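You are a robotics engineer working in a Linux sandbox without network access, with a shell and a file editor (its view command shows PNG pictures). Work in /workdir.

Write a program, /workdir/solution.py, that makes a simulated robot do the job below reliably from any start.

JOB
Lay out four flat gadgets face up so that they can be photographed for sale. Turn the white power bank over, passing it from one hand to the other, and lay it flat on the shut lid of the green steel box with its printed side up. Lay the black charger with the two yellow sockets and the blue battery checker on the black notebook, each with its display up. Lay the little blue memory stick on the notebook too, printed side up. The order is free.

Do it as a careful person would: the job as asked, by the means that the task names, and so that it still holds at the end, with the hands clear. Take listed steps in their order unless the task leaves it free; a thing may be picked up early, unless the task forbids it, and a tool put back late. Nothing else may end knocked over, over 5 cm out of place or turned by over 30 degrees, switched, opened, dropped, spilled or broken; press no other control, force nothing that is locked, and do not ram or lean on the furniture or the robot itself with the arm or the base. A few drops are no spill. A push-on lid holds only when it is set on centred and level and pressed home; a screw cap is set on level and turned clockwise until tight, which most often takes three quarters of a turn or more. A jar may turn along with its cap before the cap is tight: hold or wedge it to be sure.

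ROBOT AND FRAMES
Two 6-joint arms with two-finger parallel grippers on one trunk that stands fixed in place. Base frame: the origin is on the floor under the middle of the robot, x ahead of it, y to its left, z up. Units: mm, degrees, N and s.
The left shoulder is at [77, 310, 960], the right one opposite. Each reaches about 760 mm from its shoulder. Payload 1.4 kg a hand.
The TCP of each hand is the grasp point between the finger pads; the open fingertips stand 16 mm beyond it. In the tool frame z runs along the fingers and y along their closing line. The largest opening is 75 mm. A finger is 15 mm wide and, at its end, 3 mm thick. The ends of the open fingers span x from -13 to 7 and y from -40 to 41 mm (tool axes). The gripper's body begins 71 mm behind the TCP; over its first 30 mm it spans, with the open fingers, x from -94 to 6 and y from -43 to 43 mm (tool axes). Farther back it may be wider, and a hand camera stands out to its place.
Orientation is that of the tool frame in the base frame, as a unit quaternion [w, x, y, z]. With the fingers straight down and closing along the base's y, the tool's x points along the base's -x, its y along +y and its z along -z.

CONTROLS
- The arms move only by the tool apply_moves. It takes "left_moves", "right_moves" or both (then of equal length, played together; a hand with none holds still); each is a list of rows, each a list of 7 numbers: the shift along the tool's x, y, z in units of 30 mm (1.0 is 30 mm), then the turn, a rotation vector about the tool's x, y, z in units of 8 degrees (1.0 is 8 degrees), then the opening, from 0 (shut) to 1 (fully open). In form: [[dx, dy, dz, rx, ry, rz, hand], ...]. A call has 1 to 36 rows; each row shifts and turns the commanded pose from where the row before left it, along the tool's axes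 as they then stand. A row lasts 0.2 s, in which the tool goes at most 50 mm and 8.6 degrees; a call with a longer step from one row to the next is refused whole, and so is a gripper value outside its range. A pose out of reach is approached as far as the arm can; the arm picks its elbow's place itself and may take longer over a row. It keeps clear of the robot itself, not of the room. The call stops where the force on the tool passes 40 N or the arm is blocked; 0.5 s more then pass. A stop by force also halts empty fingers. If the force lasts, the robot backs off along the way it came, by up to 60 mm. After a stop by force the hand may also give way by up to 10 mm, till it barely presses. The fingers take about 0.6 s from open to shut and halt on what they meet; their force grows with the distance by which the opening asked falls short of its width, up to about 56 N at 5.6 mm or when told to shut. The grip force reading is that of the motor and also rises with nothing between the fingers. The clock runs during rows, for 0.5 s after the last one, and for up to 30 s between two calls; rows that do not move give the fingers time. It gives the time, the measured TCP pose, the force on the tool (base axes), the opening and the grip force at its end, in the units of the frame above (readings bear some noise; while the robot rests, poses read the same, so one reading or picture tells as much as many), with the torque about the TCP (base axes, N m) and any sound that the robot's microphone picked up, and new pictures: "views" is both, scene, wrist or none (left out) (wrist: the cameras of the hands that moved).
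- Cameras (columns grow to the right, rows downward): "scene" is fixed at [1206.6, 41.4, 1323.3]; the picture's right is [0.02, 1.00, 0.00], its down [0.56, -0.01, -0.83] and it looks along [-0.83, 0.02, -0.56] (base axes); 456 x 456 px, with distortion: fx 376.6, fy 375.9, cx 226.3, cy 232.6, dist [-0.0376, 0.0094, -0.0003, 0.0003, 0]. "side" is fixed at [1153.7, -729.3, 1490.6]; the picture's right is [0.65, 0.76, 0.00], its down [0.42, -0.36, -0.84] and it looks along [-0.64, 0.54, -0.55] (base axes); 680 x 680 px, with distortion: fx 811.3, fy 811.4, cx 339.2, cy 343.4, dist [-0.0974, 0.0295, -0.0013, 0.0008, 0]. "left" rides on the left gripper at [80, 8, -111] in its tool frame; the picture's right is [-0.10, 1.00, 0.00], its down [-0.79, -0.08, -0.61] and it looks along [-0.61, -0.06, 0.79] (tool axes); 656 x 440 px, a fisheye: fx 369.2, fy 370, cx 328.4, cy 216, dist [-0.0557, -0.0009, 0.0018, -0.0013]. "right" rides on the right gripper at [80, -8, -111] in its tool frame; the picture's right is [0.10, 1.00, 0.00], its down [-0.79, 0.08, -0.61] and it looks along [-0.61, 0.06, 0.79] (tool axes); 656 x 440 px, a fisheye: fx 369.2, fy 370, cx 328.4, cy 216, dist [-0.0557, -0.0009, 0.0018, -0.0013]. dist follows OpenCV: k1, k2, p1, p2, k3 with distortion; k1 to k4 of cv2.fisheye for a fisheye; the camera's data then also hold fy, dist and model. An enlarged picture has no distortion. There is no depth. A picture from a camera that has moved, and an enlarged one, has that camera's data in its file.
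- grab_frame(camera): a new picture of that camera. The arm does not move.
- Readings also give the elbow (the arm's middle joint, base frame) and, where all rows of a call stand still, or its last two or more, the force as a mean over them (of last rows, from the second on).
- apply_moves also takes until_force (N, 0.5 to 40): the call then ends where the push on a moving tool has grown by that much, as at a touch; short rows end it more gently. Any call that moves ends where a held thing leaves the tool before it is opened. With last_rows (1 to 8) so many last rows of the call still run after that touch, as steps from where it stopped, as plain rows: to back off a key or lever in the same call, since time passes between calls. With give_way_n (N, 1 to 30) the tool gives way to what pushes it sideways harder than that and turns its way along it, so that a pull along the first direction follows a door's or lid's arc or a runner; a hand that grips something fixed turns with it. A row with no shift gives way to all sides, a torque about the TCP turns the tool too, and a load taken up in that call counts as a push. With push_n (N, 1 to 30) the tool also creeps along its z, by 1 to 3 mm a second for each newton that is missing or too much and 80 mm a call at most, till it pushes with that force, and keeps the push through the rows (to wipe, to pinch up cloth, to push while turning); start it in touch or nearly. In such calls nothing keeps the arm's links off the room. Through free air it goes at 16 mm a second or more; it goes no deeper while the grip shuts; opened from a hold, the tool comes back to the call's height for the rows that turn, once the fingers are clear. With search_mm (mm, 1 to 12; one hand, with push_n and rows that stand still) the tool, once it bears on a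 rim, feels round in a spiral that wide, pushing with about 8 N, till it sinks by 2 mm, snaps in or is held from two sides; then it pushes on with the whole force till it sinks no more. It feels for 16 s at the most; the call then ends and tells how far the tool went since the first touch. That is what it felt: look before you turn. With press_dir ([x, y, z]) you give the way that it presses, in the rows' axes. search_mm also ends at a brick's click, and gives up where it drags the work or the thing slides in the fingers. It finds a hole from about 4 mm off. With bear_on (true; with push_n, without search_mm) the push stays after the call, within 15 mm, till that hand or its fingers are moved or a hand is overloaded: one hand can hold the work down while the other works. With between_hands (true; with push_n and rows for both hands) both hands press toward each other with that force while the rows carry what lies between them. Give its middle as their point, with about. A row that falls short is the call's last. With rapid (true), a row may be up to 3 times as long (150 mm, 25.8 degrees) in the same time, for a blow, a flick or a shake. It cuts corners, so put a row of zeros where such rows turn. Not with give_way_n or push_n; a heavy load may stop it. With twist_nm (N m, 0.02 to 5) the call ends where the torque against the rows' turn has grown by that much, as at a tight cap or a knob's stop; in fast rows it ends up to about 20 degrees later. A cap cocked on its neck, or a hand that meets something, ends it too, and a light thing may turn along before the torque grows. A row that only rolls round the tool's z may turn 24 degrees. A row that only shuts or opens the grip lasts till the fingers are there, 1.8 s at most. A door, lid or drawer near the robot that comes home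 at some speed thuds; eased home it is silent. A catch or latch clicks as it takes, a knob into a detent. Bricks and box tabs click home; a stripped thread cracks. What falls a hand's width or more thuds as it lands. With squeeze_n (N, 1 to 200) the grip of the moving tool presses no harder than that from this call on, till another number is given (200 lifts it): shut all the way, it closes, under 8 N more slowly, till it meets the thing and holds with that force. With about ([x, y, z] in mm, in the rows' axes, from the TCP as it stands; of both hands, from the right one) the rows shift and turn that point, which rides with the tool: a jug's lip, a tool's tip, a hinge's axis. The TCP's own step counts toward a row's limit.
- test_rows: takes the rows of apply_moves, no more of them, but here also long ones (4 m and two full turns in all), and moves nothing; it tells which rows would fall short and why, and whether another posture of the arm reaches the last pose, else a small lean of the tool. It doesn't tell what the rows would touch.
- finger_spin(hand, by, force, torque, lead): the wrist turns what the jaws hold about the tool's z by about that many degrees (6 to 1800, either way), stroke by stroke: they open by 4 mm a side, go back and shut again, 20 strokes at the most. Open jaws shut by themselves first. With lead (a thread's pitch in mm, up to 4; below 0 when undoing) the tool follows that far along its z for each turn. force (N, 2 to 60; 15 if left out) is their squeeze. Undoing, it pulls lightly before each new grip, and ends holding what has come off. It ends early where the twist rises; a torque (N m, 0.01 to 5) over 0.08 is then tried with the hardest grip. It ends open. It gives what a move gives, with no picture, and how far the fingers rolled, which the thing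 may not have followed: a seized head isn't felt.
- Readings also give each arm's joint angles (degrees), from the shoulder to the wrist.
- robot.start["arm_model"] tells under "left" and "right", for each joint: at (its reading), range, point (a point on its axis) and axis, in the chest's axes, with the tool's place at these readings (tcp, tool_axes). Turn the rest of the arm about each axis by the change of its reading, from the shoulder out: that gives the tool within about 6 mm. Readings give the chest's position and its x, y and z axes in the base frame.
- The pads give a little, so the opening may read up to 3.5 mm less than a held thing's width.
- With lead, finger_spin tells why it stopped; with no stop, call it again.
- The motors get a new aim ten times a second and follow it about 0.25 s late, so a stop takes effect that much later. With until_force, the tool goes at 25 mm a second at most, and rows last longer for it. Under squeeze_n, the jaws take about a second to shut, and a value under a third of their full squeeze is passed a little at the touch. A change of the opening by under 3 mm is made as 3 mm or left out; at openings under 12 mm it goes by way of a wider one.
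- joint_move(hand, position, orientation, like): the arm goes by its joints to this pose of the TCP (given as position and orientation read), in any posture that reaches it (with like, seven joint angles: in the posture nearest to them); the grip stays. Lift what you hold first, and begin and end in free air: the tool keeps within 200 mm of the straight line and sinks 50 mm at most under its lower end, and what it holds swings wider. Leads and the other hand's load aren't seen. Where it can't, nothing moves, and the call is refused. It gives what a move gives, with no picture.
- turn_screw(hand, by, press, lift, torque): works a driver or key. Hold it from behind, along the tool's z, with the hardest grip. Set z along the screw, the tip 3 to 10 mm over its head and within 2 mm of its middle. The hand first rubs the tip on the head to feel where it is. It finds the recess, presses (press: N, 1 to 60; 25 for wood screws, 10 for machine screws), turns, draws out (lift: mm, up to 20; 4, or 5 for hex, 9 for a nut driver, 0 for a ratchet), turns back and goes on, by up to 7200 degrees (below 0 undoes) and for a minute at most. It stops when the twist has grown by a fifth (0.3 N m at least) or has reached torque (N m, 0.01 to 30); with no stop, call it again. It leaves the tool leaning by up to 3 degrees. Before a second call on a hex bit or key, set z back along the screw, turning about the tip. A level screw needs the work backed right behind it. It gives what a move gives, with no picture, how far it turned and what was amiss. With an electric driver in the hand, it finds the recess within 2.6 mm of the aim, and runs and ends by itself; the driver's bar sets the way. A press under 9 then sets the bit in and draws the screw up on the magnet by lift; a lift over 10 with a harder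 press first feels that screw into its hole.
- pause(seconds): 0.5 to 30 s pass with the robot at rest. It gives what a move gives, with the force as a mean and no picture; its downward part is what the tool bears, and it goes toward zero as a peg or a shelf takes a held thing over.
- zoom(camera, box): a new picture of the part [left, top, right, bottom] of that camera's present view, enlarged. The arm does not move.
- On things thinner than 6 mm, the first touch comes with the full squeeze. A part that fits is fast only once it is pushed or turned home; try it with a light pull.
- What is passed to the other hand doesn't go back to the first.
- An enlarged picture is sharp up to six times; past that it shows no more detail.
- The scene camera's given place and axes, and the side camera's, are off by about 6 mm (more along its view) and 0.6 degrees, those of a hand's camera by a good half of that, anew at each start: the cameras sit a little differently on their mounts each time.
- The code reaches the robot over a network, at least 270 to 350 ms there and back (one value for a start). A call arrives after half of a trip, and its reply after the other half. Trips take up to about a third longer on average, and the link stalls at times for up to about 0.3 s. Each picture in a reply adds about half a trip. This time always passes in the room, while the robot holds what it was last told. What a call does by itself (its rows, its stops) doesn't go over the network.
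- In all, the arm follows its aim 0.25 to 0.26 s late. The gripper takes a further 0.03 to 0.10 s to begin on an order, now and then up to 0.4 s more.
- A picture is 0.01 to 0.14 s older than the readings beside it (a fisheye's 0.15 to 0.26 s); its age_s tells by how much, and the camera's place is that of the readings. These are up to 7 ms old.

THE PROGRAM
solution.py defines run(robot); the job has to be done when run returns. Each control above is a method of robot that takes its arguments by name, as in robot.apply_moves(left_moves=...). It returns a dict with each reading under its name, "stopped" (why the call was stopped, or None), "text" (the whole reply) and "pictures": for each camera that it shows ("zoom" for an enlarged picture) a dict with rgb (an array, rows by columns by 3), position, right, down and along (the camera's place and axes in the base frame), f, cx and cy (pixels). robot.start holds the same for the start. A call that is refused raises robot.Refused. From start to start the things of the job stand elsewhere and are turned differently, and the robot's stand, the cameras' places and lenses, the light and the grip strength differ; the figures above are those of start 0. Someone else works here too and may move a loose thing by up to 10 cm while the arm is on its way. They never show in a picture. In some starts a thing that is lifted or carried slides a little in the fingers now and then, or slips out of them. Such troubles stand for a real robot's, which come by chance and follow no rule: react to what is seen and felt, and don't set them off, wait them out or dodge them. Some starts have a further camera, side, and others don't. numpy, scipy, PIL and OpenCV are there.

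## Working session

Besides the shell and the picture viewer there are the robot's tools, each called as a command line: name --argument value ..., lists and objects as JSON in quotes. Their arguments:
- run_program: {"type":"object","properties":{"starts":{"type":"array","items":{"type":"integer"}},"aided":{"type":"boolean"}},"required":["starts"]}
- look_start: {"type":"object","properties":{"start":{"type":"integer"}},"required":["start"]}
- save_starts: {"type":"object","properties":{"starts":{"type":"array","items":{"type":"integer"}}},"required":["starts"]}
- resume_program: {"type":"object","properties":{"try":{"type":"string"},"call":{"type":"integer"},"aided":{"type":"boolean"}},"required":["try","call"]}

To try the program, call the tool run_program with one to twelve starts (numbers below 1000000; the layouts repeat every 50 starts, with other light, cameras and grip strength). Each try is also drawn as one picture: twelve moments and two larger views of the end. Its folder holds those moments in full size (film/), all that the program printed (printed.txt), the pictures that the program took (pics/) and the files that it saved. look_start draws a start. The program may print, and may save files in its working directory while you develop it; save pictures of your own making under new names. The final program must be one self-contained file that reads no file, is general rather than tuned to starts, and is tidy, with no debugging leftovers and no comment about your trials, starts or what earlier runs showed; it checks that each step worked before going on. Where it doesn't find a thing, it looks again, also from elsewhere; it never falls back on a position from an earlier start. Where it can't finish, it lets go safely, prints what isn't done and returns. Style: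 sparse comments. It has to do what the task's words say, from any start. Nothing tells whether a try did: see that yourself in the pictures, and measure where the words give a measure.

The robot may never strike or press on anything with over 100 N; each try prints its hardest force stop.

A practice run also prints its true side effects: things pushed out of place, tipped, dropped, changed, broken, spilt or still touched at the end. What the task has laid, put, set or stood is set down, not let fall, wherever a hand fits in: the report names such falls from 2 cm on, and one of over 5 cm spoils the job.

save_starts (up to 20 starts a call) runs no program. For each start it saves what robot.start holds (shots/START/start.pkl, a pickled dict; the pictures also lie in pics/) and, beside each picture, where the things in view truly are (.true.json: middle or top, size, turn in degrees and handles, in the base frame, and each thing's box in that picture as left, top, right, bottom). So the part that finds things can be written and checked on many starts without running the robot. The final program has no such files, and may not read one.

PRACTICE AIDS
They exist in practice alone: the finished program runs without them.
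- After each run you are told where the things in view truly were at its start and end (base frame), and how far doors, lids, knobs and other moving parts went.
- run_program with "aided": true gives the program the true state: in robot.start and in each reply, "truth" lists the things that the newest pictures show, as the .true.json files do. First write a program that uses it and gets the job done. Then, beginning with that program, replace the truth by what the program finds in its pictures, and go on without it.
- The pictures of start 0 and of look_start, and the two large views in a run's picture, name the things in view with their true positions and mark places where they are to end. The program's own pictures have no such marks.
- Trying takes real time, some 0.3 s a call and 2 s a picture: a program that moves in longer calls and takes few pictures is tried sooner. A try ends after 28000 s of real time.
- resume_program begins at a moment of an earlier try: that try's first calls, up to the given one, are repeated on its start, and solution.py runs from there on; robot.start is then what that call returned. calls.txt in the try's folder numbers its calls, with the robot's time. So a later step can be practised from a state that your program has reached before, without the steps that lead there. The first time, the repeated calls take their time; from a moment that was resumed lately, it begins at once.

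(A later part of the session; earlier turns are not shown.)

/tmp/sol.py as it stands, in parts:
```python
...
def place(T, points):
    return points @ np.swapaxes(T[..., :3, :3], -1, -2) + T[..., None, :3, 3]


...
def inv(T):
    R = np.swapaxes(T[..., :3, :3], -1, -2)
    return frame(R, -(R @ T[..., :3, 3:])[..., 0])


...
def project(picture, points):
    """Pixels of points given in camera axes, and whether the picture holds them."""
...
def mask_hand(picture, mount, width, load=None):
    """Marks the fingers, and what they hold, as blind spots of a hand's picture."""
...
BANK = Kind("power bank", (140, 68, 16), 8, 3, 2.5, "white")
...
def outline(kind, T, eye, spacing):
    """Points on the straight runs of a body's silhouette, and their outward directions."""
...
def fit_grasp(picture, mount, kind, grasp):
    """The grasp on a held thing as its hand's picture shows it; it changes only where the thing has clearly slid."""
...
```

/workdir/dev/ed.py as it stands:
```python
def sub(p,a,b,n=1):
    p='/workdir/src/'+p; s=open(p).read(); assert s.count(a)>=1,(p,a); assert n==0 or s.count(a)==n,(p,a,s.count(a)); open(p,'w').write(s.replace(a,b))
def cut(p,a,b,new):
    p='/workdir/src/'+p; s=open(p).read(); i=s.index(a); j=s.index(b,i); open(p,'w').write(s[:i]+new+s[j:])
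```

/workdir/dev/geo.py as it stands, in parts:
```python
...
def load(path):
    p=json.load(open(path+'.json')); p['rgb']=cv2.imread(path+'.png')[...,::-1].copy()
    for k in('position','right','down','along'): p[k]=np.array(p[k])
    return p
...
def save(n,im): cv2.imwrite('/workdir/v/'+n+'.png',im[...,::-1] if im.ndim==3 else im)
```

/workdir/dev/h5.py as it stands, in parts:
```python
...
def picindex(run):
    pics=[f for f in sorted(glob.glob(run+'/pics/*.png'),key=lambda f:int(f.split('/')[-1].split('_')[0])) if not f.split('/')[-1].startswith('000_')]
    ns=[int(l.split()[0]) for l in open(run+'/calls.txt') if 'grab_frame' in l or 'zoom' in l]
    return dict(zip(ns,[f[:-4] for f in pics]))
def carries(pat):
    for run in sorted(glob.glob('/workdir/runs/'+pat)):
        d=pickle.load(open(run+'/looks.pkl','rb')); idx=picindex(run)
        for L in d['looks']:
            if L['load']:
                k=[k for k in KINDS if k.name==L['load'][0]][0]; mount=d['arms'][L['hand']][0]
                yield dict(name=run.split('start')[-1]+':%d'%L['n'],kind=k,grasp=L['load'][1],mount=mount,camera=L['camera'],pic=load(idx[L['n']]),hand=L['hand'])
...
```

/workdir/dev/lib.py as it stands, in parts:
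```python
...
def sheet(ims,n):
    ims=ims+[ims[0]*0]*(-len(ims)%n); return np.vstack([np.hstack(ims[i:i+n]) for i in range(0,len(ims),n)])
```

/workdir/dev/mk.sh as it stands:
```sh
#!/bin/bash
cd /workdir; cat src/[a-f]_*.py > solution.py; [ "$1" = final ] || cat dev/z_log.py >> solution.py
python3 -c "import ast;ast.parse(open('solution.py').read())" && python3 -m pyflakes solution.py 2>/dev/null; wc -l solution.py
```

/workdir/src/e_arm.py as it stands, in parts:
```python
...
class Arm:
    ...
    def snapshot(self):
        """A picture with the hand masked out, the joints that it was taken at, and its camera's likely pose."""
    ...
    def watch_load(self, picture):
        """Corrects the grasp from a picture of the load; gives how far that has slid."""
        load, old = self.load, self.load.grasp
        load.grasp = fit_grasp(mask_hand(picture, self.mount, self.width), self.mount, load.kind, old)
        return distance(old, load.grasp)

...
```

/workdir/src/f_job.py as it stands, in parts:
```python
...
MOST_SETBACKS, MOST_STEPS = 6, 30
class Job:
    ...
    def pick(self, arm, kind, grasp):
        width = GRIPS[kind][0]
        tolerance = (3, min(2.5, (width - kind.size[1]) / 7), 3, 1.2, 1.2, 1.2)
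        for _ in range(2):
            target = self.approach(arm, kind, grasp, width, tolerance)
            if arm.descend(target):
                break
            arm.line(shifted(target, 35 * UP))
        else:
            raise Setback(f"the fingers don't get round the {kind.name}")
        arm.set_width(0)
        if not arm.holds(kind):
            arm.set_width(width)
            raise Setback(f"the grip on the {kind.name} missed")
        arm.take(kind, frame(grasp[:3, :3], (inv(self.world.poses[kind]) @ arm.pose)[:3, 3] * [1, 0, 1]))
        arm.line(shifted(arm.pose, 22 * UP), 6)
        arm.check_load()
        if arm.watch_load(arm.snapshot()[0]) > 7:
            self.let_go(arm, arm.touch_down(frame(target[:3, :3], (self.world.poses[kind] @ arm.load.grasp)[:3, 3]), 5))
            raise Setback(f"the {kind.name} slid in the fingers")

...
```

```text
truly, at the start (base frame, mm): power bank middle [431.0, 155.0, 728.0], turned 75.0 degrees; battery box lid middle [419.0, 298.0, 792.0], turned to -0.0 degrees (shut 0.0, open 105.0); black dual charger middle [307.0, -224.0, 736.0], turned -167.0 degrees; notebook middle [601.0, -19.0, 726.0], turned 8.0 degrees; blue battery checker middle [346.0, 92.0, 729.0], turned -119.0 degrees; usb stick middle [428.0, -307.0, 724.0], turned -124.0 degrees; battery box catch middle [420.0, 217.0, 799.0], turned to 0.0 degrees (shut 0.0, open 90.0); battery checker socket middle [325.0, 104.0, 729.0], slid to -0.0 (shut 0.0, open 0.0); dual charger store key middle [267.0, -218.0, 753.0], slid to -0.0 (shut 0.0, open 2.0); dual charger left socket middle [314.0, -192.0, 734.0], slid to -0.0 (shut 0.0, open 0.0); green steel battery box middle [420.0, 294.0, 757.0], turned 0.0 degrees; dual charger start key middle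 [269.0, -228.0, 753.0], slid to -0.0 (shut 0.0, open 2.0); dual charger right socket middle [287.0, -199.0, 734.0], slid to -0.0 (shut 0.0, open 0.0); dual charger current roller middle [273.0, -246.0, 751.0], turned to -0.0 degrees (shut 0.0, open 360.0); dual charger power inlet middle [295.0, -257.0, 734.0], slid to -0.0 (shut 0.0, open 0.0); orange flight battery middle [601.0, 198.0, 733.0], turned 1.0 degrees
truly, at the end (base frame, mm): power bank middle [421.0, 304.0, 801.0], turned -89.0 degrees; battery box lid middle [419.0, 298.0, 792.0], turned to -0.0 degrees (shut 0.0, open 105.0); black dual charger middle [605.0, -45.0, 749.0], turned -172.0 degrees; notebook middle [601.0, -19.0, 726.0], turned 8.0 degrees; blue battery checker middle [578.0, 34.0, 742.0], turned -171.0 degrees; usb stick middle [592.0, -112.0, 737.0], turned -171.0 degrees; battery box catch middle [420.0, 217.0, 799.0], turned to 0.0 degrees (shut 0.0, open 90.0); green steel battery box middle [420.0, 294.0, 757.0], turned 0.0 degrees; kitchen scale middle [380.0, -500.0, 729.0], turned -90.0 degrees; kitchen scale tare button middle [294.0, -555.0, 739.0], slid to -0.0 (shut 0.0, open 2.0); green flight battery middle [601.0, 262.0, 733.0], turned -2.0 degrees; blue flight battery middle [601.0, 328.0, 733.0], turned 3.0 degrees; orange flight battery middle [601.0, 198.0, 733.0], turned 1.0 degrees
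truly, parts that move: battery box lid turns from 0 (shut) to 105 (open) degrees: -0 at the start, -0 to -0 on the way, -0 at the end; battery box catch turns from 0 (shut) to 90 (open) degrees: 0 at the start, 0 to 0 on the way, 0 at the end; battery checker socket slides from 0 (shut) to 0 (open) mm: -0 at the start, -0 to 0.3 on the way, -0 at the end; dual charger store key slides from 0 (shut) to 2 (open) mm: -0 at the start, -0 to -0 on the way, -0 at the end; dual charger left socket slides from 0 (shut) to 0 (open) mm: -0 at the start, -0 to 0.3 on the way, -0 at the end; dual charger start key slides from 0 (shut) to 2 (open) mm: -0 at the start, -0 to -0 on the way, -0 at the end; dual charger right socket slides from 0 (shut) to 0 (open) mm: -0 at the start, -0 to 0.3 on the way, -0 at the end; dual charger current roller turns from 0 (shut) to 360 (open) degrees: -0 at the start, -0 to -0 on the way, -0 at the end
Setback: the memory stick isn't where it was
Done: all four things lie in their places.
calls 225 t 349

start 112: the program ran to its end; ended at 392 s after 246 calls; force stops 0; side effects: none; picture: runs/014_start112/film.png
truly, at the start (base frame, mm): power bank middle [389.0, 52.0, 728.0], turned 72.0 degrees; battery box lid middle [369.0, 198.0, 792.0], turned to -0.0 degrees (shut 0.0, open 105.0); black dual charger middle [263.0, -273.0, 736.0], turned 142.0 degrees; notebook middle [514.0, -122.0, 726.0], turned -70.0 degrees; blue battery checker middle [306.0, 5.0, 729.0], turned 158.0 degrees; usb stick middle [386.0, -262.0, 724.0], turned -178.0 degrees; battery box catch middle [370.0, 117.0, 799.0], turned to 0.0 degrees (shut 0.0, open 90.0); battery checker socket middle [316.0, 28.0, 729.0], slid to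 -0.0 (shut 0.0, open 0.0); dual charger left socket middle [292.0, -258.0, 734.0], slid to -0.0 (shut 0.0, open 0.0); dual charger store key middle [242.0, -238.0, 753.0], slid to -0.0 (shut 0.0, open 2.0); dual charger right socket middle [270.0, -241.0, 734.0], slid to -0.0 (shut 0.0, open 0.0); dual charger start key middle [236.0, -246.0, 753.0], slid to -0.0 (shut 0.0, open 2.0); green steel battery box middle [370.0, 194.0, 757.0], turned 0.0 degrees; dual charger current roller middle [224.0, -261.0, 751.0], turned to -0.0 degrees (shut 0.0, open 360.0); steel parts dish middle [555.0, -335.0, 741.0], turned -90.0 degrees; orange flight battery middle [551.0, 98.0, 733.0], turned 1.0 degrees
truly, at the end (base frame, mm): power bank middle [358.0, 206.0, 801.0], turned -90.0 degrees; battery box lid middle [369.0, 198.0, 792.0], turned to -0.0 degrees (shut 0.0, open 105.0); black dual charger middle [530.0, -113.0, 749.0], turned 110.0 degrees; notebook middle [514.0, -122.0, 726.0], turned -70.0 degrees; blue battery checker middle [455.0, -165.0, 742.0], turned 110.0 degrees; usb stick middle [440.0, -102.0, 737.0], turned -160.0 degrees; green steel battery box middle [370.0, 194.0, 757.0], turned 0.0 degrees; battery box catch middle [370.0, 117.0, 799.0], turned to 0.0 degrees (shut 0.0, open 90.0); battery checker socket middle [479.0, -157.0, 742.0], slid to -0.0 (shut 0.0, open 0.0); sponge middle [535.0, 350.0, 736.0]; mug middle [535.0, 460.0, 767.0], turned 30.0 degrees; dual charger power inlet middle [496.0, -104.0, 747.0], slid to -0.0 (shut 0.0, open 0.0); blue flight battery middle [551.0, 228.0, 733.0], turned 3.0 degrees; dual charger current roller middle [504.0, -82.0, 764.0], turned to -0.0 degrees (shut 0.0, open 360.0); kitchen scale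 middle [330.0, -600.0, 729.0], turned -90.0 degrees; steel parts dish middle [555.0, -335.0, 741.0], turned -90.0 degrees
truly, parts that move: battery box lid turns from 0 (shut) to 105 (open) degrees: -0 at the start, -0 to -0 on the way, -0 at the end; battery box catch turns from 0 (shut) to 90 (open) degrees: 0 at the start, 0 to 0 on the way, 0 at the end; battery checker socket slides from 0 (shut) to 0 (open) mm: -0 at the start, -0 to 0.3 on the way, -0 at the end; dual charger left socket slides from 0 (shut) to 0 (open) mm: -0 at the start, -0 to 0.3 on the way, -0 at the end; dual charger store key slides from 0 (shut) to 2 (open) mm: -0 at the start, -0 to -0 on the way, -0 at the end; dual charger right socket slides from 0 (shut) to 0 (open) mm: -0 at the start, -0 to 0.3 on the way, -0 at the end; dual charger start key slides from 0 (shut) to 2 (open) mm: -0 at the start, -0 to -0 on the way, -0 at the end; dual charger current roller turns from 0 (shut) to 360 (open) degrees: -0 at the start, -0 to -0 on the way, -0 at the end
Setback: the memory stick isn't where it was
Setback: the checker slid in the fingers
Setback: the right arm was stopped: stopped in row 4 (right hand): the held thing left the tool; the commanded pose is now the measured one
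Setback: the right arm was stopped: stopped in row 8 (right hand): the held thing left the tool; the commanded pose is now the measured one
Done: all four things lie in their places.
calls 246 t 387

start 113: the program ran to its end; ended at 236 s after 148 calls; force stops 0; side effects: none; picture: runs/014_start113/film.png
truly, at the start (base frame, mm): power bank middle [429.0, 142.0, 728.0], turned 87.0 degrees; battery box lid middle [419.0, 298.0, 792.0], turned to -0.0 degrees (shut 0.0, open 105.0); black dual charger middle [309.0, -210.0, 736.0], turned -109.0 degrees; notebook middle [600.0, -61.0, 726.0], turned 90.0 degrees; blue battery checker middle [445.0, 68.0, 729.0], turned 175.0 degrees; usb stick middle [444.0, -275.0, 724.0], turned -146.0 degrees; dual charger left socket middle [286.0, -187.0, 734.0], slid to -0.0 (shut 0.0, open 0.0); dual charger store key middle [282.0, -241.0, 753.0], slid to -0.0 (shut 0.0, open 2.0); dual charger start key middle [291.0, -244.0, 753.0], slid to -0.0 (shut 0.0, open 2.0); dual charger current roller middle [310.0, -251.0, 751.0], turned to -0.0 degrees (shut 0.0, open 360.0); dual charger right socket middle [277.0, -213.0, 734.0], slid to -0.0 (shut 0.0, open 0.0); green steel battery box middle [420.0, 294.0, 757.0], turned 0.0 degrees; battery checker socket middle [448.0, 92.0, 729.0], slid to -0.0 (shut 0.0, open 0.0); battery box catch middle [420.0, 217.0, 799.0], turned to 0.0 degrees (shut 0.0, open 90.0); steel parts dish middle [605.0, -235.0, 741.0], turned -90.0 degrees; lid middle [585.0, 680.0, 930.0], turned -90.0 degrees
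truly, at the end (base frame, mm): power bank middle [416.0, 305.0, 801.0], turned -90.0 degrees; battery box lid middle [419.0, 298.0, 792.0], turned to -0.0 degrees (shut 0.0, open 105.0); black dual charger middle [635.0, -83.0, 749.0], turned 180.0 degrees; notebook middle [600.0, -61.0, 726.0], turned 90.0 degrees; blue battery checker middle [534.0, -76.0, 742.0], turned -91.0 degrees; usb stick middle [547.0, -11.0, 737.0], turned 180.0 degrees; battery box catch middle [420.0, 217.0, 799.0], turned to 0.0 degrees (shut 0.0, open 90.0); green steel battery box middle [420.0, 294.0, 757.0], turned 0.0 degrees; kitchen scale middle [380.0, -500.0, 729.0], turned -90.0 degrees; kitchen scale tare button middle [294.0, -555.0, 739.0], slid to -0.0 (shut 0.0, open 2.0); battery checker socket middle [509.0, -75.0, 742.0], slid to -0.0 (shut 0.0, open 0.0); blue flight battery middle [601.0, 328.0, 733.0], turned 3.0 degrees; green flight battery middle [601.0, 262.0, 733.0], turned -2.0 degrees; orange flight battery middle [601.0, 198.0, 733.0], turned 1.0 degrees; steel parts dish middle [605.0, -235.0, 741.0], turned -90.0 degrees
truly, parts that move: battery box lid turns from 0 (shut) to 105 (open) degrees: -0 at the start, -0 to -0 on the way, -0 at the end; dual charger left socket slides from 0 (shut) to 0 (open) mm: -0 at the start, -0 to -0 on the way, -0 at the end; dual charger store key slides from 0 (shut) to 2 (open) mm: -0 at the start, -0 to -0 on the way, -0 at the end; dual charger start key slides from 0 (shut) to 2 (open) mm: -0 at the start, -0 to -0 on the way, -0 at the end; dual charger current roller turns from 0 (shut) to 360 (open) degrees: -0 at the start, -0 to -0 on the way, -0 at the end; dual charger right socket slides from 0 (shut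) to 0 (open) mm: -0 at the start, -0 to 0.3 on the way, -0 at the end; battery checker socket slides from 0 (shut) to 0 (open) mm: -0 at the start, -0 to 0.3 on the way, -0 at the end; battery box catch turns from 0 (shut) to 90 (open) degrees: 0 at the start, 0 to 0 on the way, 0 at the end
Done: all four things lie in their places.
calls 148 t 231

start 114: the program ran to its end; ended at 226 s after 141 calls; force stops 0; side effects: none; picture: runs/014_start114/film.png
truly, at the start (base frame, mm): power bank middle [429.0, 92.0, 728.0], turned 87.0 degrees; battery box lid middle [419.0, 248.0, 792.0], turned to -0.0 degrees (shut 0.0, open 105.0); black dual charger middle [335.0, -170.0, 736.0], turned 141.0 degrees; notebook middle [540.0, -120.0, 726.0], turned -90.0 degrees; blue battery checker middle [341.0, 21.0, 729.0], turned -117.0 degrees; usb stick middle [373.0, -320.0, 724.0], turned -176.0 degrees; dual charger store key middle [315.0, -135.0, 753.0], slid to -0.0 (shut 0.0, open 2.0); dual charger start key middle [309.0, -142.0, 753.0], slid to -0.0 (shut 0.0, open 2.0); dual charger current roller middle [297.0, -157.0, 751.0], turned to -0.0 degrees (shut 0.0, open 360.0); dual charger left socket middle [365.0, -156.0, 734.0], slid to -0.0 (shut 0.0, open 0.0); dual charger right socket middle [343.0, -139.0, 734.0], slid to -0.0 (shut 0.0, open 0.0); battery box catch middle [420.0, 167.0, 799.0], turned to 0.0 degrees (shut 0.0, open 90.0); dual charger power inlet middle [301.0, -181.0, 734.0], slid to -0.0 (shut 0.0, open 0.0); battery checker socket middle [319.0, 32.0, 729.0], slid to -0.0 (shut 0.0, open 0.0); green steel battery box middle [420.0, 244.0, 757.0], turned 0.0 degrees; steel parts dish middle [605.0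, -285.0, 741.0], turned -90.0 degrees
truly, at the end (base frame, mm): power bank middle [421.0, 254.0, 801.0], turned -90.0 degrees; battery box lid middle [419.0, 248.0, 792.0], turned to -0.0 degrees (shut 0.0, open 105.0); black dual charger middle [567.0, -120.0, 749.0], turned 89.0 degrees; notebook middle [540.0, -120.0, 726.0], turned -90.0 degrees; blue battery checker middle [479.0, -105.0, 742.0], turned -90.0 degrees; usb stick middle [480.0, -173.0, 737.0], turned 179.0 degrees; battery box catch middle [420.0, 167.0, 799.0], turned to 0.0 degrees (shut 0.0, open 90.0); green steel battery box middle [420.0, 244.0, 757.0], turned 0.0 degrees; battery checker socket middle [454.0, -104.0, 742.0], slid to -0.0 (shut 0.0, open 0.0); kitchen scale middle [380.0, -550.0, 729.0], turned -90.0 degrees; kitchen scale tare button middle [294.0, -605.0, 739.0], slid to -0.0 (shut 0.0, open 2.0); dual charger power inlet middle [538.0, -100.0, 747.0], slid to -0.0 (shut 0.0, open 0.0); blue flight battery middle [601.0, 278.0, 733.0], turned 3.0 degrees; sponge middle [585.0, 400.0, 736.0]; green flight battery middle [601.0, 212.0, 733.0], turned -2.0 degrees; dual charger current roller middle [554.0, -82.0, 764.0], turned to -0.0 degrees (shut 0.0, open 360.0)
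truly, parts that move: battery box lid turns from 0 (shut) to 105 (open) degrees: -0 at the start, -0 to -0 on the way, -0 at the end; dual charger store key slides from 0 (shut) to 2 (open) mm: -0 at the start, -0 to -0 on the way, -0 at the end; dual charger start key slides from 0 (shut) to 2 (open) mm: -0 at the start, -0 to -0 on the way, -0 at the end; dual charger current roller turns from 0 (shut) to 360 (open) degrees: -0 at the start, -0 to -0 on the way, -0 at the end; dual charger left socket slides from 0 (shut) to 0 (open) mm: -0 at the start, -0 to 0.3 on the way, -0 at the end; dual charger right socket slides from 0 (shut) to 0 (open) mm: -0 at the start, -0 to 0.3 on the way, -0 at the end; battery box catch turns from 0 (shut) to 90 (open) degrees: 0 at the start, 0 to 0 on the way, 0 at the end; dual charger power inlet slides from 0 (shut) to 0 (open) mm: -0 at the start, -0 to -0 on the way, -0 at the end
Done: all four things lie in their places.
calls 141 t 221

start 115: the program ran to its end; ended at 293 s after 179 calls; force stops 0; side effects: none; picture: runs/014_start115/film.png
truly, at the start (base frame, mm): power bank middle [374.0, 153.0, 737.0], turned 84.0 degrees; battery box lid middle [369.0, 298.0, 792.0], turned to -0.0 degrees (shut 0.0, open 105.0); black dual charger middle [242.0, -207.0, 736.0], turned 87.0 degrees; notebook middle [586.0, -55.0, 726.0], turned 92.0 degrees; blue battery checker middle [292.0, 103.0, 729.0], turned 180.0 degrees; usb stick middle [356.0, -195.0, 724.0], turned 7.0 degrees; battery box catch middle [370.0, 217.0, 799.0], turned to 0.0 degrees (shut 0.0, open 90.0); dual charger store key middle [259.0, -170.0, 753.0], slid to -0.0 (shut 0.0, open 2.0); dual charger start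 key middle [249.0, -169.0, 753.0], slid to -0.0 (shut 0.0, open 2.0); battery checker socket middle [292.0, 127.0, 729.0], slid to -0.0 (shut 0.0, open 0.0); dual charger right socket middle [272.0, -195.0, 734.0], slid to -0.0 (shut 0.0, open 0.0); dual charger current roller middle [230.0, -168.0, 751.0], turned to -0.0 degrees (shut 0.0, open 360.0); dual charger left socket middle [271.0, -223.0, 734.0], slid to -0.0 (shut 0.0, open 0.0); green steel battery box middle [370.0, 294.0, 757.0], turned 0.0 degrees; purple flight battery middle [551.0, 132.0, 733.0], turned -4.0 degrees; orange flight battery middle [551.0, 198.0, 733.0], turned 1.0 degrees
truly, at the end (base frame, mm): power bank middle [359.0, 304.0, 801.0], turned -90.0 degrees; battery box lid middle [369.0, 298.0, 792.0], turned to -0.0 degrees (shut 0.0, open 105.0); black dual charger middle [623.0, -71.0, 749.0], turned 2.0 degrees; notebook middle [586.0, -54.0, 726.0], turned 92.0 degrees; blue battery checker middle [521.0, -68.0, 742.0], turned -88.0 degrees; usb stick middle [524.0, -4.0, 737.0], turned 2.0 degrees; battery box catch middle [370.0, 217.0, 799.0], turned to 0.0 degrees (shut 0.0, open 90.0); green steel battery box middle [370.0, 294.0, 757.0], turned 0.0 degrees; kitchen scale middle [330.0, -500.0, 729.0], turned -90.0 degrees; kitchen scale tare button middle [244.0, -555.0, 739.0], slid to -0.0 (shut 0.0, open 2.0); blue flight battery middle [551.0, 328.0, 733.0], turned 3.0 degrees; green flight battery middle [551.0, 262.0, 733.0], turned -2.0 degrees; orange flight battery middle [551.0, 198.0, 733.0], turned 1.0 degrees; steel parts dish middle [555.0, -235.0, 741.0], turned -90.0 degrees; sponge middle [535.0, 450.0, 736.0]; battery checker socket middle [497.0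, -68.0, 742.0], slid to -0.0 (shut 0.0, open 0.0)
truly, parts that move: battery box lid turns from 0 (shut) to 105 (open) degrees: -0 at the start, -0 to -0 on the way, -0 at the end; battery box catch turns from 0 (shut) to 90 (open) degrees: 0 at the start, 0 to 0 on the way, 0 at the end; dual charger store key slides from 0 (shut) to 2 (open) mm: -0 at the start, -0 to -0 on the way, -0 at the end; dual charger start key slides from 0 (shut) to 2 (open) mm: -0 at the start, -0 to -0 on the way, -0 at the end; battery checker socket slides from 0 (shut) to 0 (open) mm: -0 at the start, -0 to -0 on the way, -0 at the end; dual charger right socket slides from 0 (shut) to 0 (open) mm: -0 at the start, -0 to 0.3 on the way, -0 at the end; dual charger current roller turns from 0 (shut) to 360 (open) degrees: -0 at the start, -0 to -0 on the way, -0 at the end; dual charger left socket slides from 0 (shut) to 0 (open) mm: -0 at the start, -0 to 0.3 on the way, -0 at the end
Done: all four things lie in their places.
calls 179 t 289

start 116: the program ran to its end; ended at 250 s after 161 calls; force stops 0; side effects: none; picture: runs/014_start116/film.png
truly, at the start (base frame, mm): power bank middle [379.0, 42.0, 728.0], turned 87.0 degrees; battery box lid middle [369.0, 198.0, 792.0], turned to -0.0 degrees (shut 0.0, open 105.0); black dual charger middle [299.0, -350.0, 736.0], turned 128.0 degrees; notebook middle [541.0, -97.0, 726.0], turned -79.0 degrees; blue battery checker middle [312.0, -95.0, 729.0], turned 173.0 degrees; usb stick middle [403.0, -430.0, 724.0], turned 95.0 degrees; dual charger store key middle [288.0, -311.0, 753.0], slid to -0.0 (shut 0.0, open 2.0); dual charger start key middle [280.0, -317.0, 753.0], slid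 to -0.0 (shut 0.0, open 2.0); battery box catch middle [370.0, 117.0, 799.0], turned to 0.0 degrees (shut 0.0, open 90.0); dual charger current roller middle [265.0, -328.0, 751.0], turned to -0.0 degrees (shut 0.0, open 360.0); dual charger right socket middle [314.0, -321.0, 734.0], slid to -0.0 (shut 0.0, open 0.0); dual charger left socket middle [331.0, -343.0, 734.0], slid to -0.0 (shut 0.0, open 0.0); battery checker socket middle [316.0, -71.0, 729.0], slid to -0.0 (shut 0.0, open 0.0); green steel battery box middle [370.0, 194.0, 757.0], turned 0.0 degrees; steel parts dish middle [555.0, -335.0, 741.0], turned -90.0 degrees; purple flight battery middle [551.0, 32.0, 733.0], turned -4.0 degrees
truly, at the end (base frame, mm): power bank middle [364.0, 204.0, 801.0], turned -89.0 degrees; battery box lid middle [369.0, 198.0, 792.0], turned to -0.0 degrees (shut 0.0, open 105.0); black dual charger middle [575.0, -124.0, 749.0], turned -170.0 degrees; notebook middle [541.0, -97.0, 726.0], turned -79.0 degrees; blue battery checker middle [479.0, -140.0, 742.0], turned 101.0 degrees; usb stick middle [487.0, -69.0, 737.0], turned 11.0 degrees; battery box catch middle [370.0, 117.0, 799.0], turned to 0.0 degrees (shut 0.0, open 90.0); green steel battery box middle [370.0, 194.0, 757.0], turned 0.0 degrees; sponge middle [535.0, 350.0, 736.0]; battery checker socket middle [503.0, -135.0, 742.0], slid to -0.0 (shut 0.0, open 0.0); kitchen scale middle [330.0, -600.0, 729.0], turned -90.0 degrees; mug middle [535.0, 460.0, 767.0], turned 30.0 degrees; blue flight battery middle [551.0, 229.0, 733.0], turned 3.0 degrees; dual charger current roller middle [540.0, -144.0, 764.0], turned to -0.0 degrees (shut 0.0, open 360.0); steel parts dish middle [555.0, -335.0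, 741.0], turned -90.0 degrees; dual charger start key middle [537.0, -125.0, 766.0], slid to -0.0 (shut 0.0, open 2.0)
truly, parts that move: battery box lid turns from 0 (shut) to 105 (open) degrees: -0 at the start, -0 to -0 on the way, -0 at the end; dual charger store key slides from 0 (shut) to 2 (open) mm: -0 at the start, -0 to -0 on the way, -0 at the end; dual charger start key slides from 0 (shut) to 2 (open) mm: -0 at the start, -0 to -0 on the way, -0 at the end; battery box catch turns from 0 (shut) to 90 (open) degrees: 0 at the start, 0 to 0 on the way, 0 at the end; dual charger current roller turns from 0 (shut) to 360 (open) degrees: -0 at the start, -0 to -0 on the way, -0 at the end; dual charger right socket slides from 0 (shut) to 0 (open) mm: -0 at the start, -0 to -0 on the way, -0 at the end; dual charger left socket slides from 0 (shut) to 0 (open) mm: -0 at the start, -0 to 0.3 on the way, -0 at the end; battery checker socket slides from 0 (shut) to 0 (open) mm: -0 at the start, -0 to 0.3 on the way, -0 at the end
Setback: the memory stick isn't where it was
Done: all four things lie in their places.
calls 161 t 246
```

```bash
cd /workdir && for s in 103 108 111 112 116; do echo == $s; grep -B3 -A1 -E "SLID|STOPPED|!! sight" runs/014_start$s/log.txt | grep -vE "line\(|<- None|!! (approach|pick|line|travel|lay|pass_over)" | sed -E 's/^ *([0-9]+) +[0-9.]+ +/\1 /' | cut -c1-150; done; grep -c SLID runs/014*/log.txt
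```

```text
== 103
43 <- True at <378.7 -68.9 738.4 az76.4 t10.1 r0.3> w65.5 F[-1.2 -1.   2.1]
44 set_width(right, 0) -> None at <378.8 -69.8 738.3 az76.4 t10.2 r0.3> w51.8 F[-3.5 -2.6  2.9]
46 SLID checker [-3.  0. 17.  0.  0.  0.]
46 touch_down(right, <380.2 -70.1 755.6 az76.4 t10.0 r0.0>, 5)
47 STOPPED stopped in row 1 (right hand): the held thing left the tool; the commanded pose is now the measured one
--
66 <- True at <383.0 -74.0 738.6 az76.9 t-19.8 r0.2> w66.0 F[0.8 0.3 2. ]
67 set_width(right, 0) -> None at <382.9 -73.5 738.7 az76.9 t-19.8 r0.2> w51.6 F[ 1.  -0.2  2.4]
68 STOPPED stopped in row 6 (right hand): the held thing left the tool; the commanded pose is now the measured one
--
114 travel(right, <605.2 -37.8 783.8 az3.1 t-34.0 r0.0>)
116 look right dlevel [ 0.9  0.1 -0.1  0.3]
116 SLID charger [ 6.  0. -2.  0. -2.  0.]
116 follow_support(right, notebook)
== 108
96 sight(right, power bank, True)
97 look right dlevel [-0.4 -0.1 -0.1 -0. ]
97 settle power bank [438.7 40.5 728.0 y-2.8] -> ([429.5 56.8 728.0 y-8.1], 0.51)
97 !! sight: Setback the power bank isn't where it was
== 111
41 sight(right, memory stick, True)
42 look right dlevel [-0.   0.  -0.1 -0.3]
42 settle memory stick [432.1 -297.1 724.5 y-124.6] -> ([431.6 -296.1 724.5 y-124.0], 0.35)
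42 !! sight: Setback the memory stick isn't where it was
== 112
40 sight(right, memory stick, True)
41 look right dlevel [-0.1  0.  -0.   0.2]
41 settle memory stick [389.1 -267.4 724.5 y-179.4] -> ([392.0 -264.0 724.5 y178.7], 0.00)
41 !! sight: Setback the memory stick isn't where it was
--
83 <- True at <280.0 6.1 737.5 az158.8 t-0.2 r0.1> w65.9 F[ 0.2 -2.2  2.1]
84 set_width(right, 0) -> None at <280.4 6.9 737.3 az158.8 t0.0 r-0.2> w49.3 F[ 0.7 -0.5  1.5]
86 SLID checker [-1.  0. 12.  0.  1.  0.]
86 touch_down(right, <281.5 6.3 749.3 az158.6 t-0.0 r0.0>, 5)
--
108 lay(right, [456.0 -171.2 742.0 y109.6], notebook)
108 travel(right, <448.8 -151.2 795.7 az109.6 t-20.0 r0.0>)
109 STOPPED stopped in row 4 (right hand): the held thing left the tool; the commanded pose is now the measured one
--
172 pass_over(power bank)
172 plan_pass(power bank, right, <-24.6 0.0 10.3 az-0.0 t-10.0 r0.0>, left, ([ 13.3  -0.  -10.1] [ 39.    0.  175.7])) -> ([360.  20. 950.] [ 89.4  11
172 travel(right, ([336.2   9.7 956.4] [ -27.  -124.7 -121.9]))
173 STOPPED stopped in row 8 (right hand): the held thing left the tool; the commanded pose is now the measured one
--
226 travel(left, <382.0 199.7 839.9 az-0.1 t-25.0 r-0.0>)
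228 look left dlevel [ 0.8  0.4 -0.1 -0. ]
228 SLID power bank [-8. -0.  6.  0. -1.  0.]
228 follow_support(left, box)
== 116
15 sight(right, memory stick, True)
16 look right dlevel [-0.1  0.  -0.  -0. ]
16 settle memory stick [406.4 -437.7 724.5 y94.3] -> ([409.0 -451.9 724.5 y-85.7], 0.00)
16 !! sight: Setback the memory stick isn't where it was
runs/014_start103/log.txt:2
runs/014_start106/log.txt:0
runs/014_start107/log.txt:1
runs/014_start108/log.txt:0
runs/014_start109/log.txt:0
runs/014_start110/log.txt:0
runs/014_start111/log.txt:0
runs/014_start112/log.txt:2
runs/014_start113/log.txt:0
runs/014_start114/log.txt:0
runs/014_start115/log.txt:1
runs/014_start116/log.txt:0
```

```bash
cd /workdir && cat dev/near.py; grep -h SLID runs/014_start107/log.txt runs/014_start115/log.txt; cd dev && cat > pics.py <<'EOF'
from h5 import *
ims=[]
for a in sys.argv[1:]:
    r,n=a.split(':'); run=glob.glob('/workdir/runs/'+r.replace('/','_start'))[0]; p=load(picindex(run)[int(n)])
    im=cv2.resize(p['rgb'],(492,330),interpolation=cv2.INTER_AREA); cv2.putText(im,a,(2,320),0,0.5,(255,255,0),1); ims.append(im)
save('near',sheet(ims,3))
EOF
python3 pics.py 014/108:97 014/111:42 014/112:41 014/116:16 014/112:228 014/103:46
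```

```text
# near.py RUN n1 n2 ... : pictures returned by those calls (calls.txt order)
import sys,glob,cv2,numpy as np,re
run='/workdir/runs/'+sys.argv[1]
calls=[l for l in open(run+'/calls.txt')]
pics=sorted(glob.glob(run+'/pics/*.png'),key=lambda f:int(f.split('/')[-1].split('_')[0]))
pics=[f for f in pics if not f.split('/')[-1].startswith('000_')]
n=0;idx={}
k=0
for l in calls:
    m=re.match(r'\s*(\d+)',l)
    if m and ('grab_frame' in l or 'zoom' in l): idx[int(m[1])]=pics[k] if k<len(pics) else None; k+=1
ims=[]
for a in sys.argv[2:]:
    im=cv2.imread(idx[int(a)]); print(a,idx[int(a)]); im=cv2.resize(im,(int(im.shape[1]*440/im.shape[0]),440)); cv2.putText(im,a,(5,20),0,0.7,(0,255,255),2); ims.append(im)
rows=[];r=[]
for im in ims:
    if sum(i.shape[1] for i in r)+im.shape[1]>1400: rows.append(r); r=[]
    r.append(im)
rows.append(r); rows=[np.hstack(r) for r in rows]; w=max(r.shape[1] for r in rows)
cv2.imwrite('/workdir/v/near.png',np.vstack([np.pad(r,((0,0),(0,w-r.shape[1]),(0,0))) for r in rows]))
 133  210.6       SLID power bank [-10.  -0.   9.   0.  -3.   0.]
 162  274.5       SLID power bank [-6.  0.  1.  0.  3. -0.]
```

View /workdir/v/near.png

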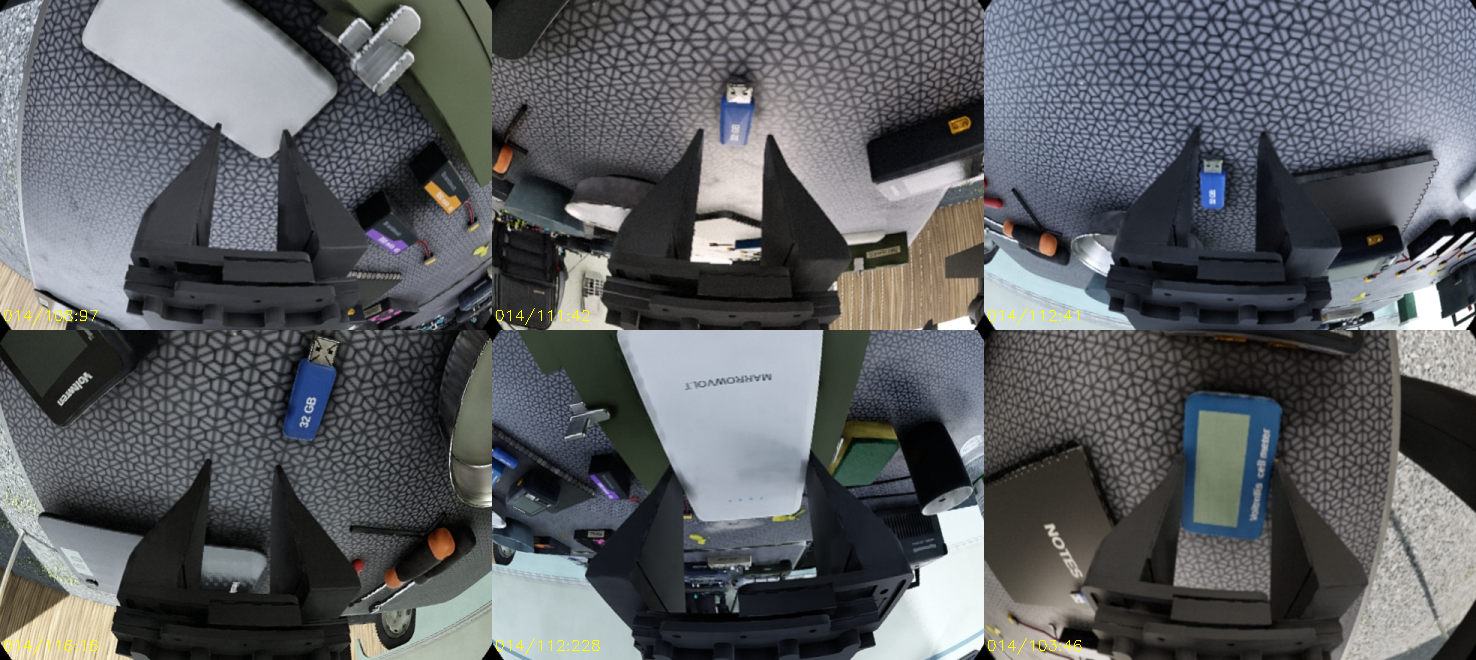

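```bash
cd /workdir/dev && cat > h8.py <<'EOF'
from h5 import *
import sol
ims=[]
for c in carries(sys.argv[1]):
    if c['kind'] is not BANK or c['name'].split(':')[0] not in sys.argv[2:]: continue
    run=glob.glob('/workdir/runs/'+sys.argv[1]+c['name'].split(':')[0])[0]
    G=fit_grasp(mask_hand(c['pic'],c['mount'],67),c['mount'],BANK,c['grasp'])
    im=c['pic']['rgb'].copy()
    for g,col in((c['grasp'],(0,255,0)),(G,(255,0,0))):
        T=inv(g); rim,_=outline(BANK,T,c['mount'][:3,3],3); uv,_=project(c['pic'],place(inv(c['mount']),rim))
        for u in uv: cv2.circle(im,(int(u[0]),int(u[1])),1,col,-1)
    im=im[:330,130:530].copy(); cv2.putText(im,c['name']+' '+str(np.round(c['grasp'][:3,3],1)),(2,320),0,0.45,(255,255,0),1); ims.append(im)
save('h5',sheet(ims,3))
EOF
python3 h8.py '014*' 107 112 115 113 114 106
```

```text
(no output)
```

View /workdir/v/h5.png

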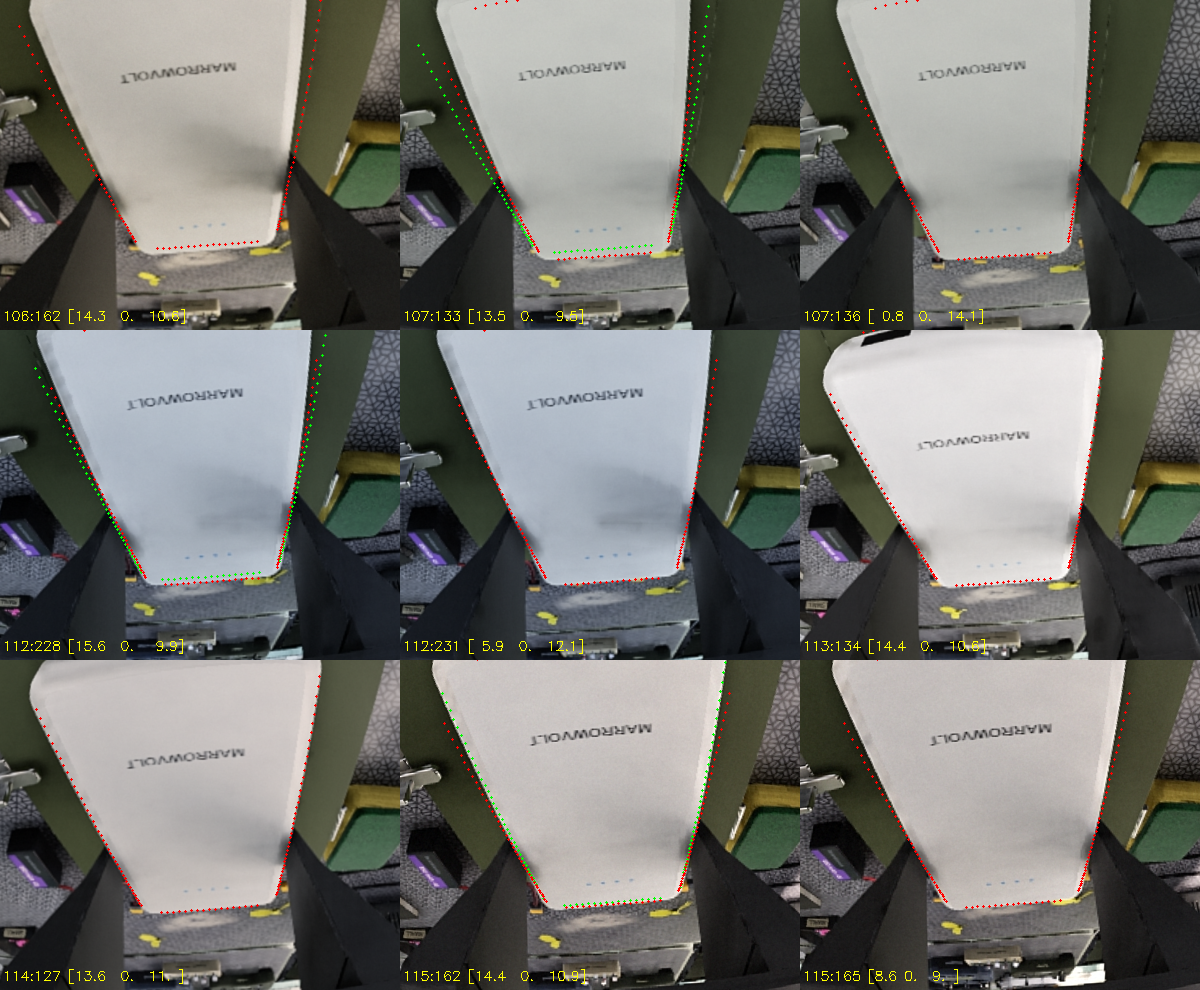

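```bash
cd /workdir && cat > /tmp/e3.py <<'EOF'
import sys; sys.path.insert(0,'/workdir/dev')
from ed import *
sub('f_job.py','if arm.watch_load(arm.snapshot()[0]) > 7:','if arm.watch_load(arm.snapshot()[0]) > 7 and self.setbacks[kind] < MOST_SETBACKS / 2:')
EOF
python3 /tmp/e3.py && dev/mk.sh
```

```text
1815 solution.py
```

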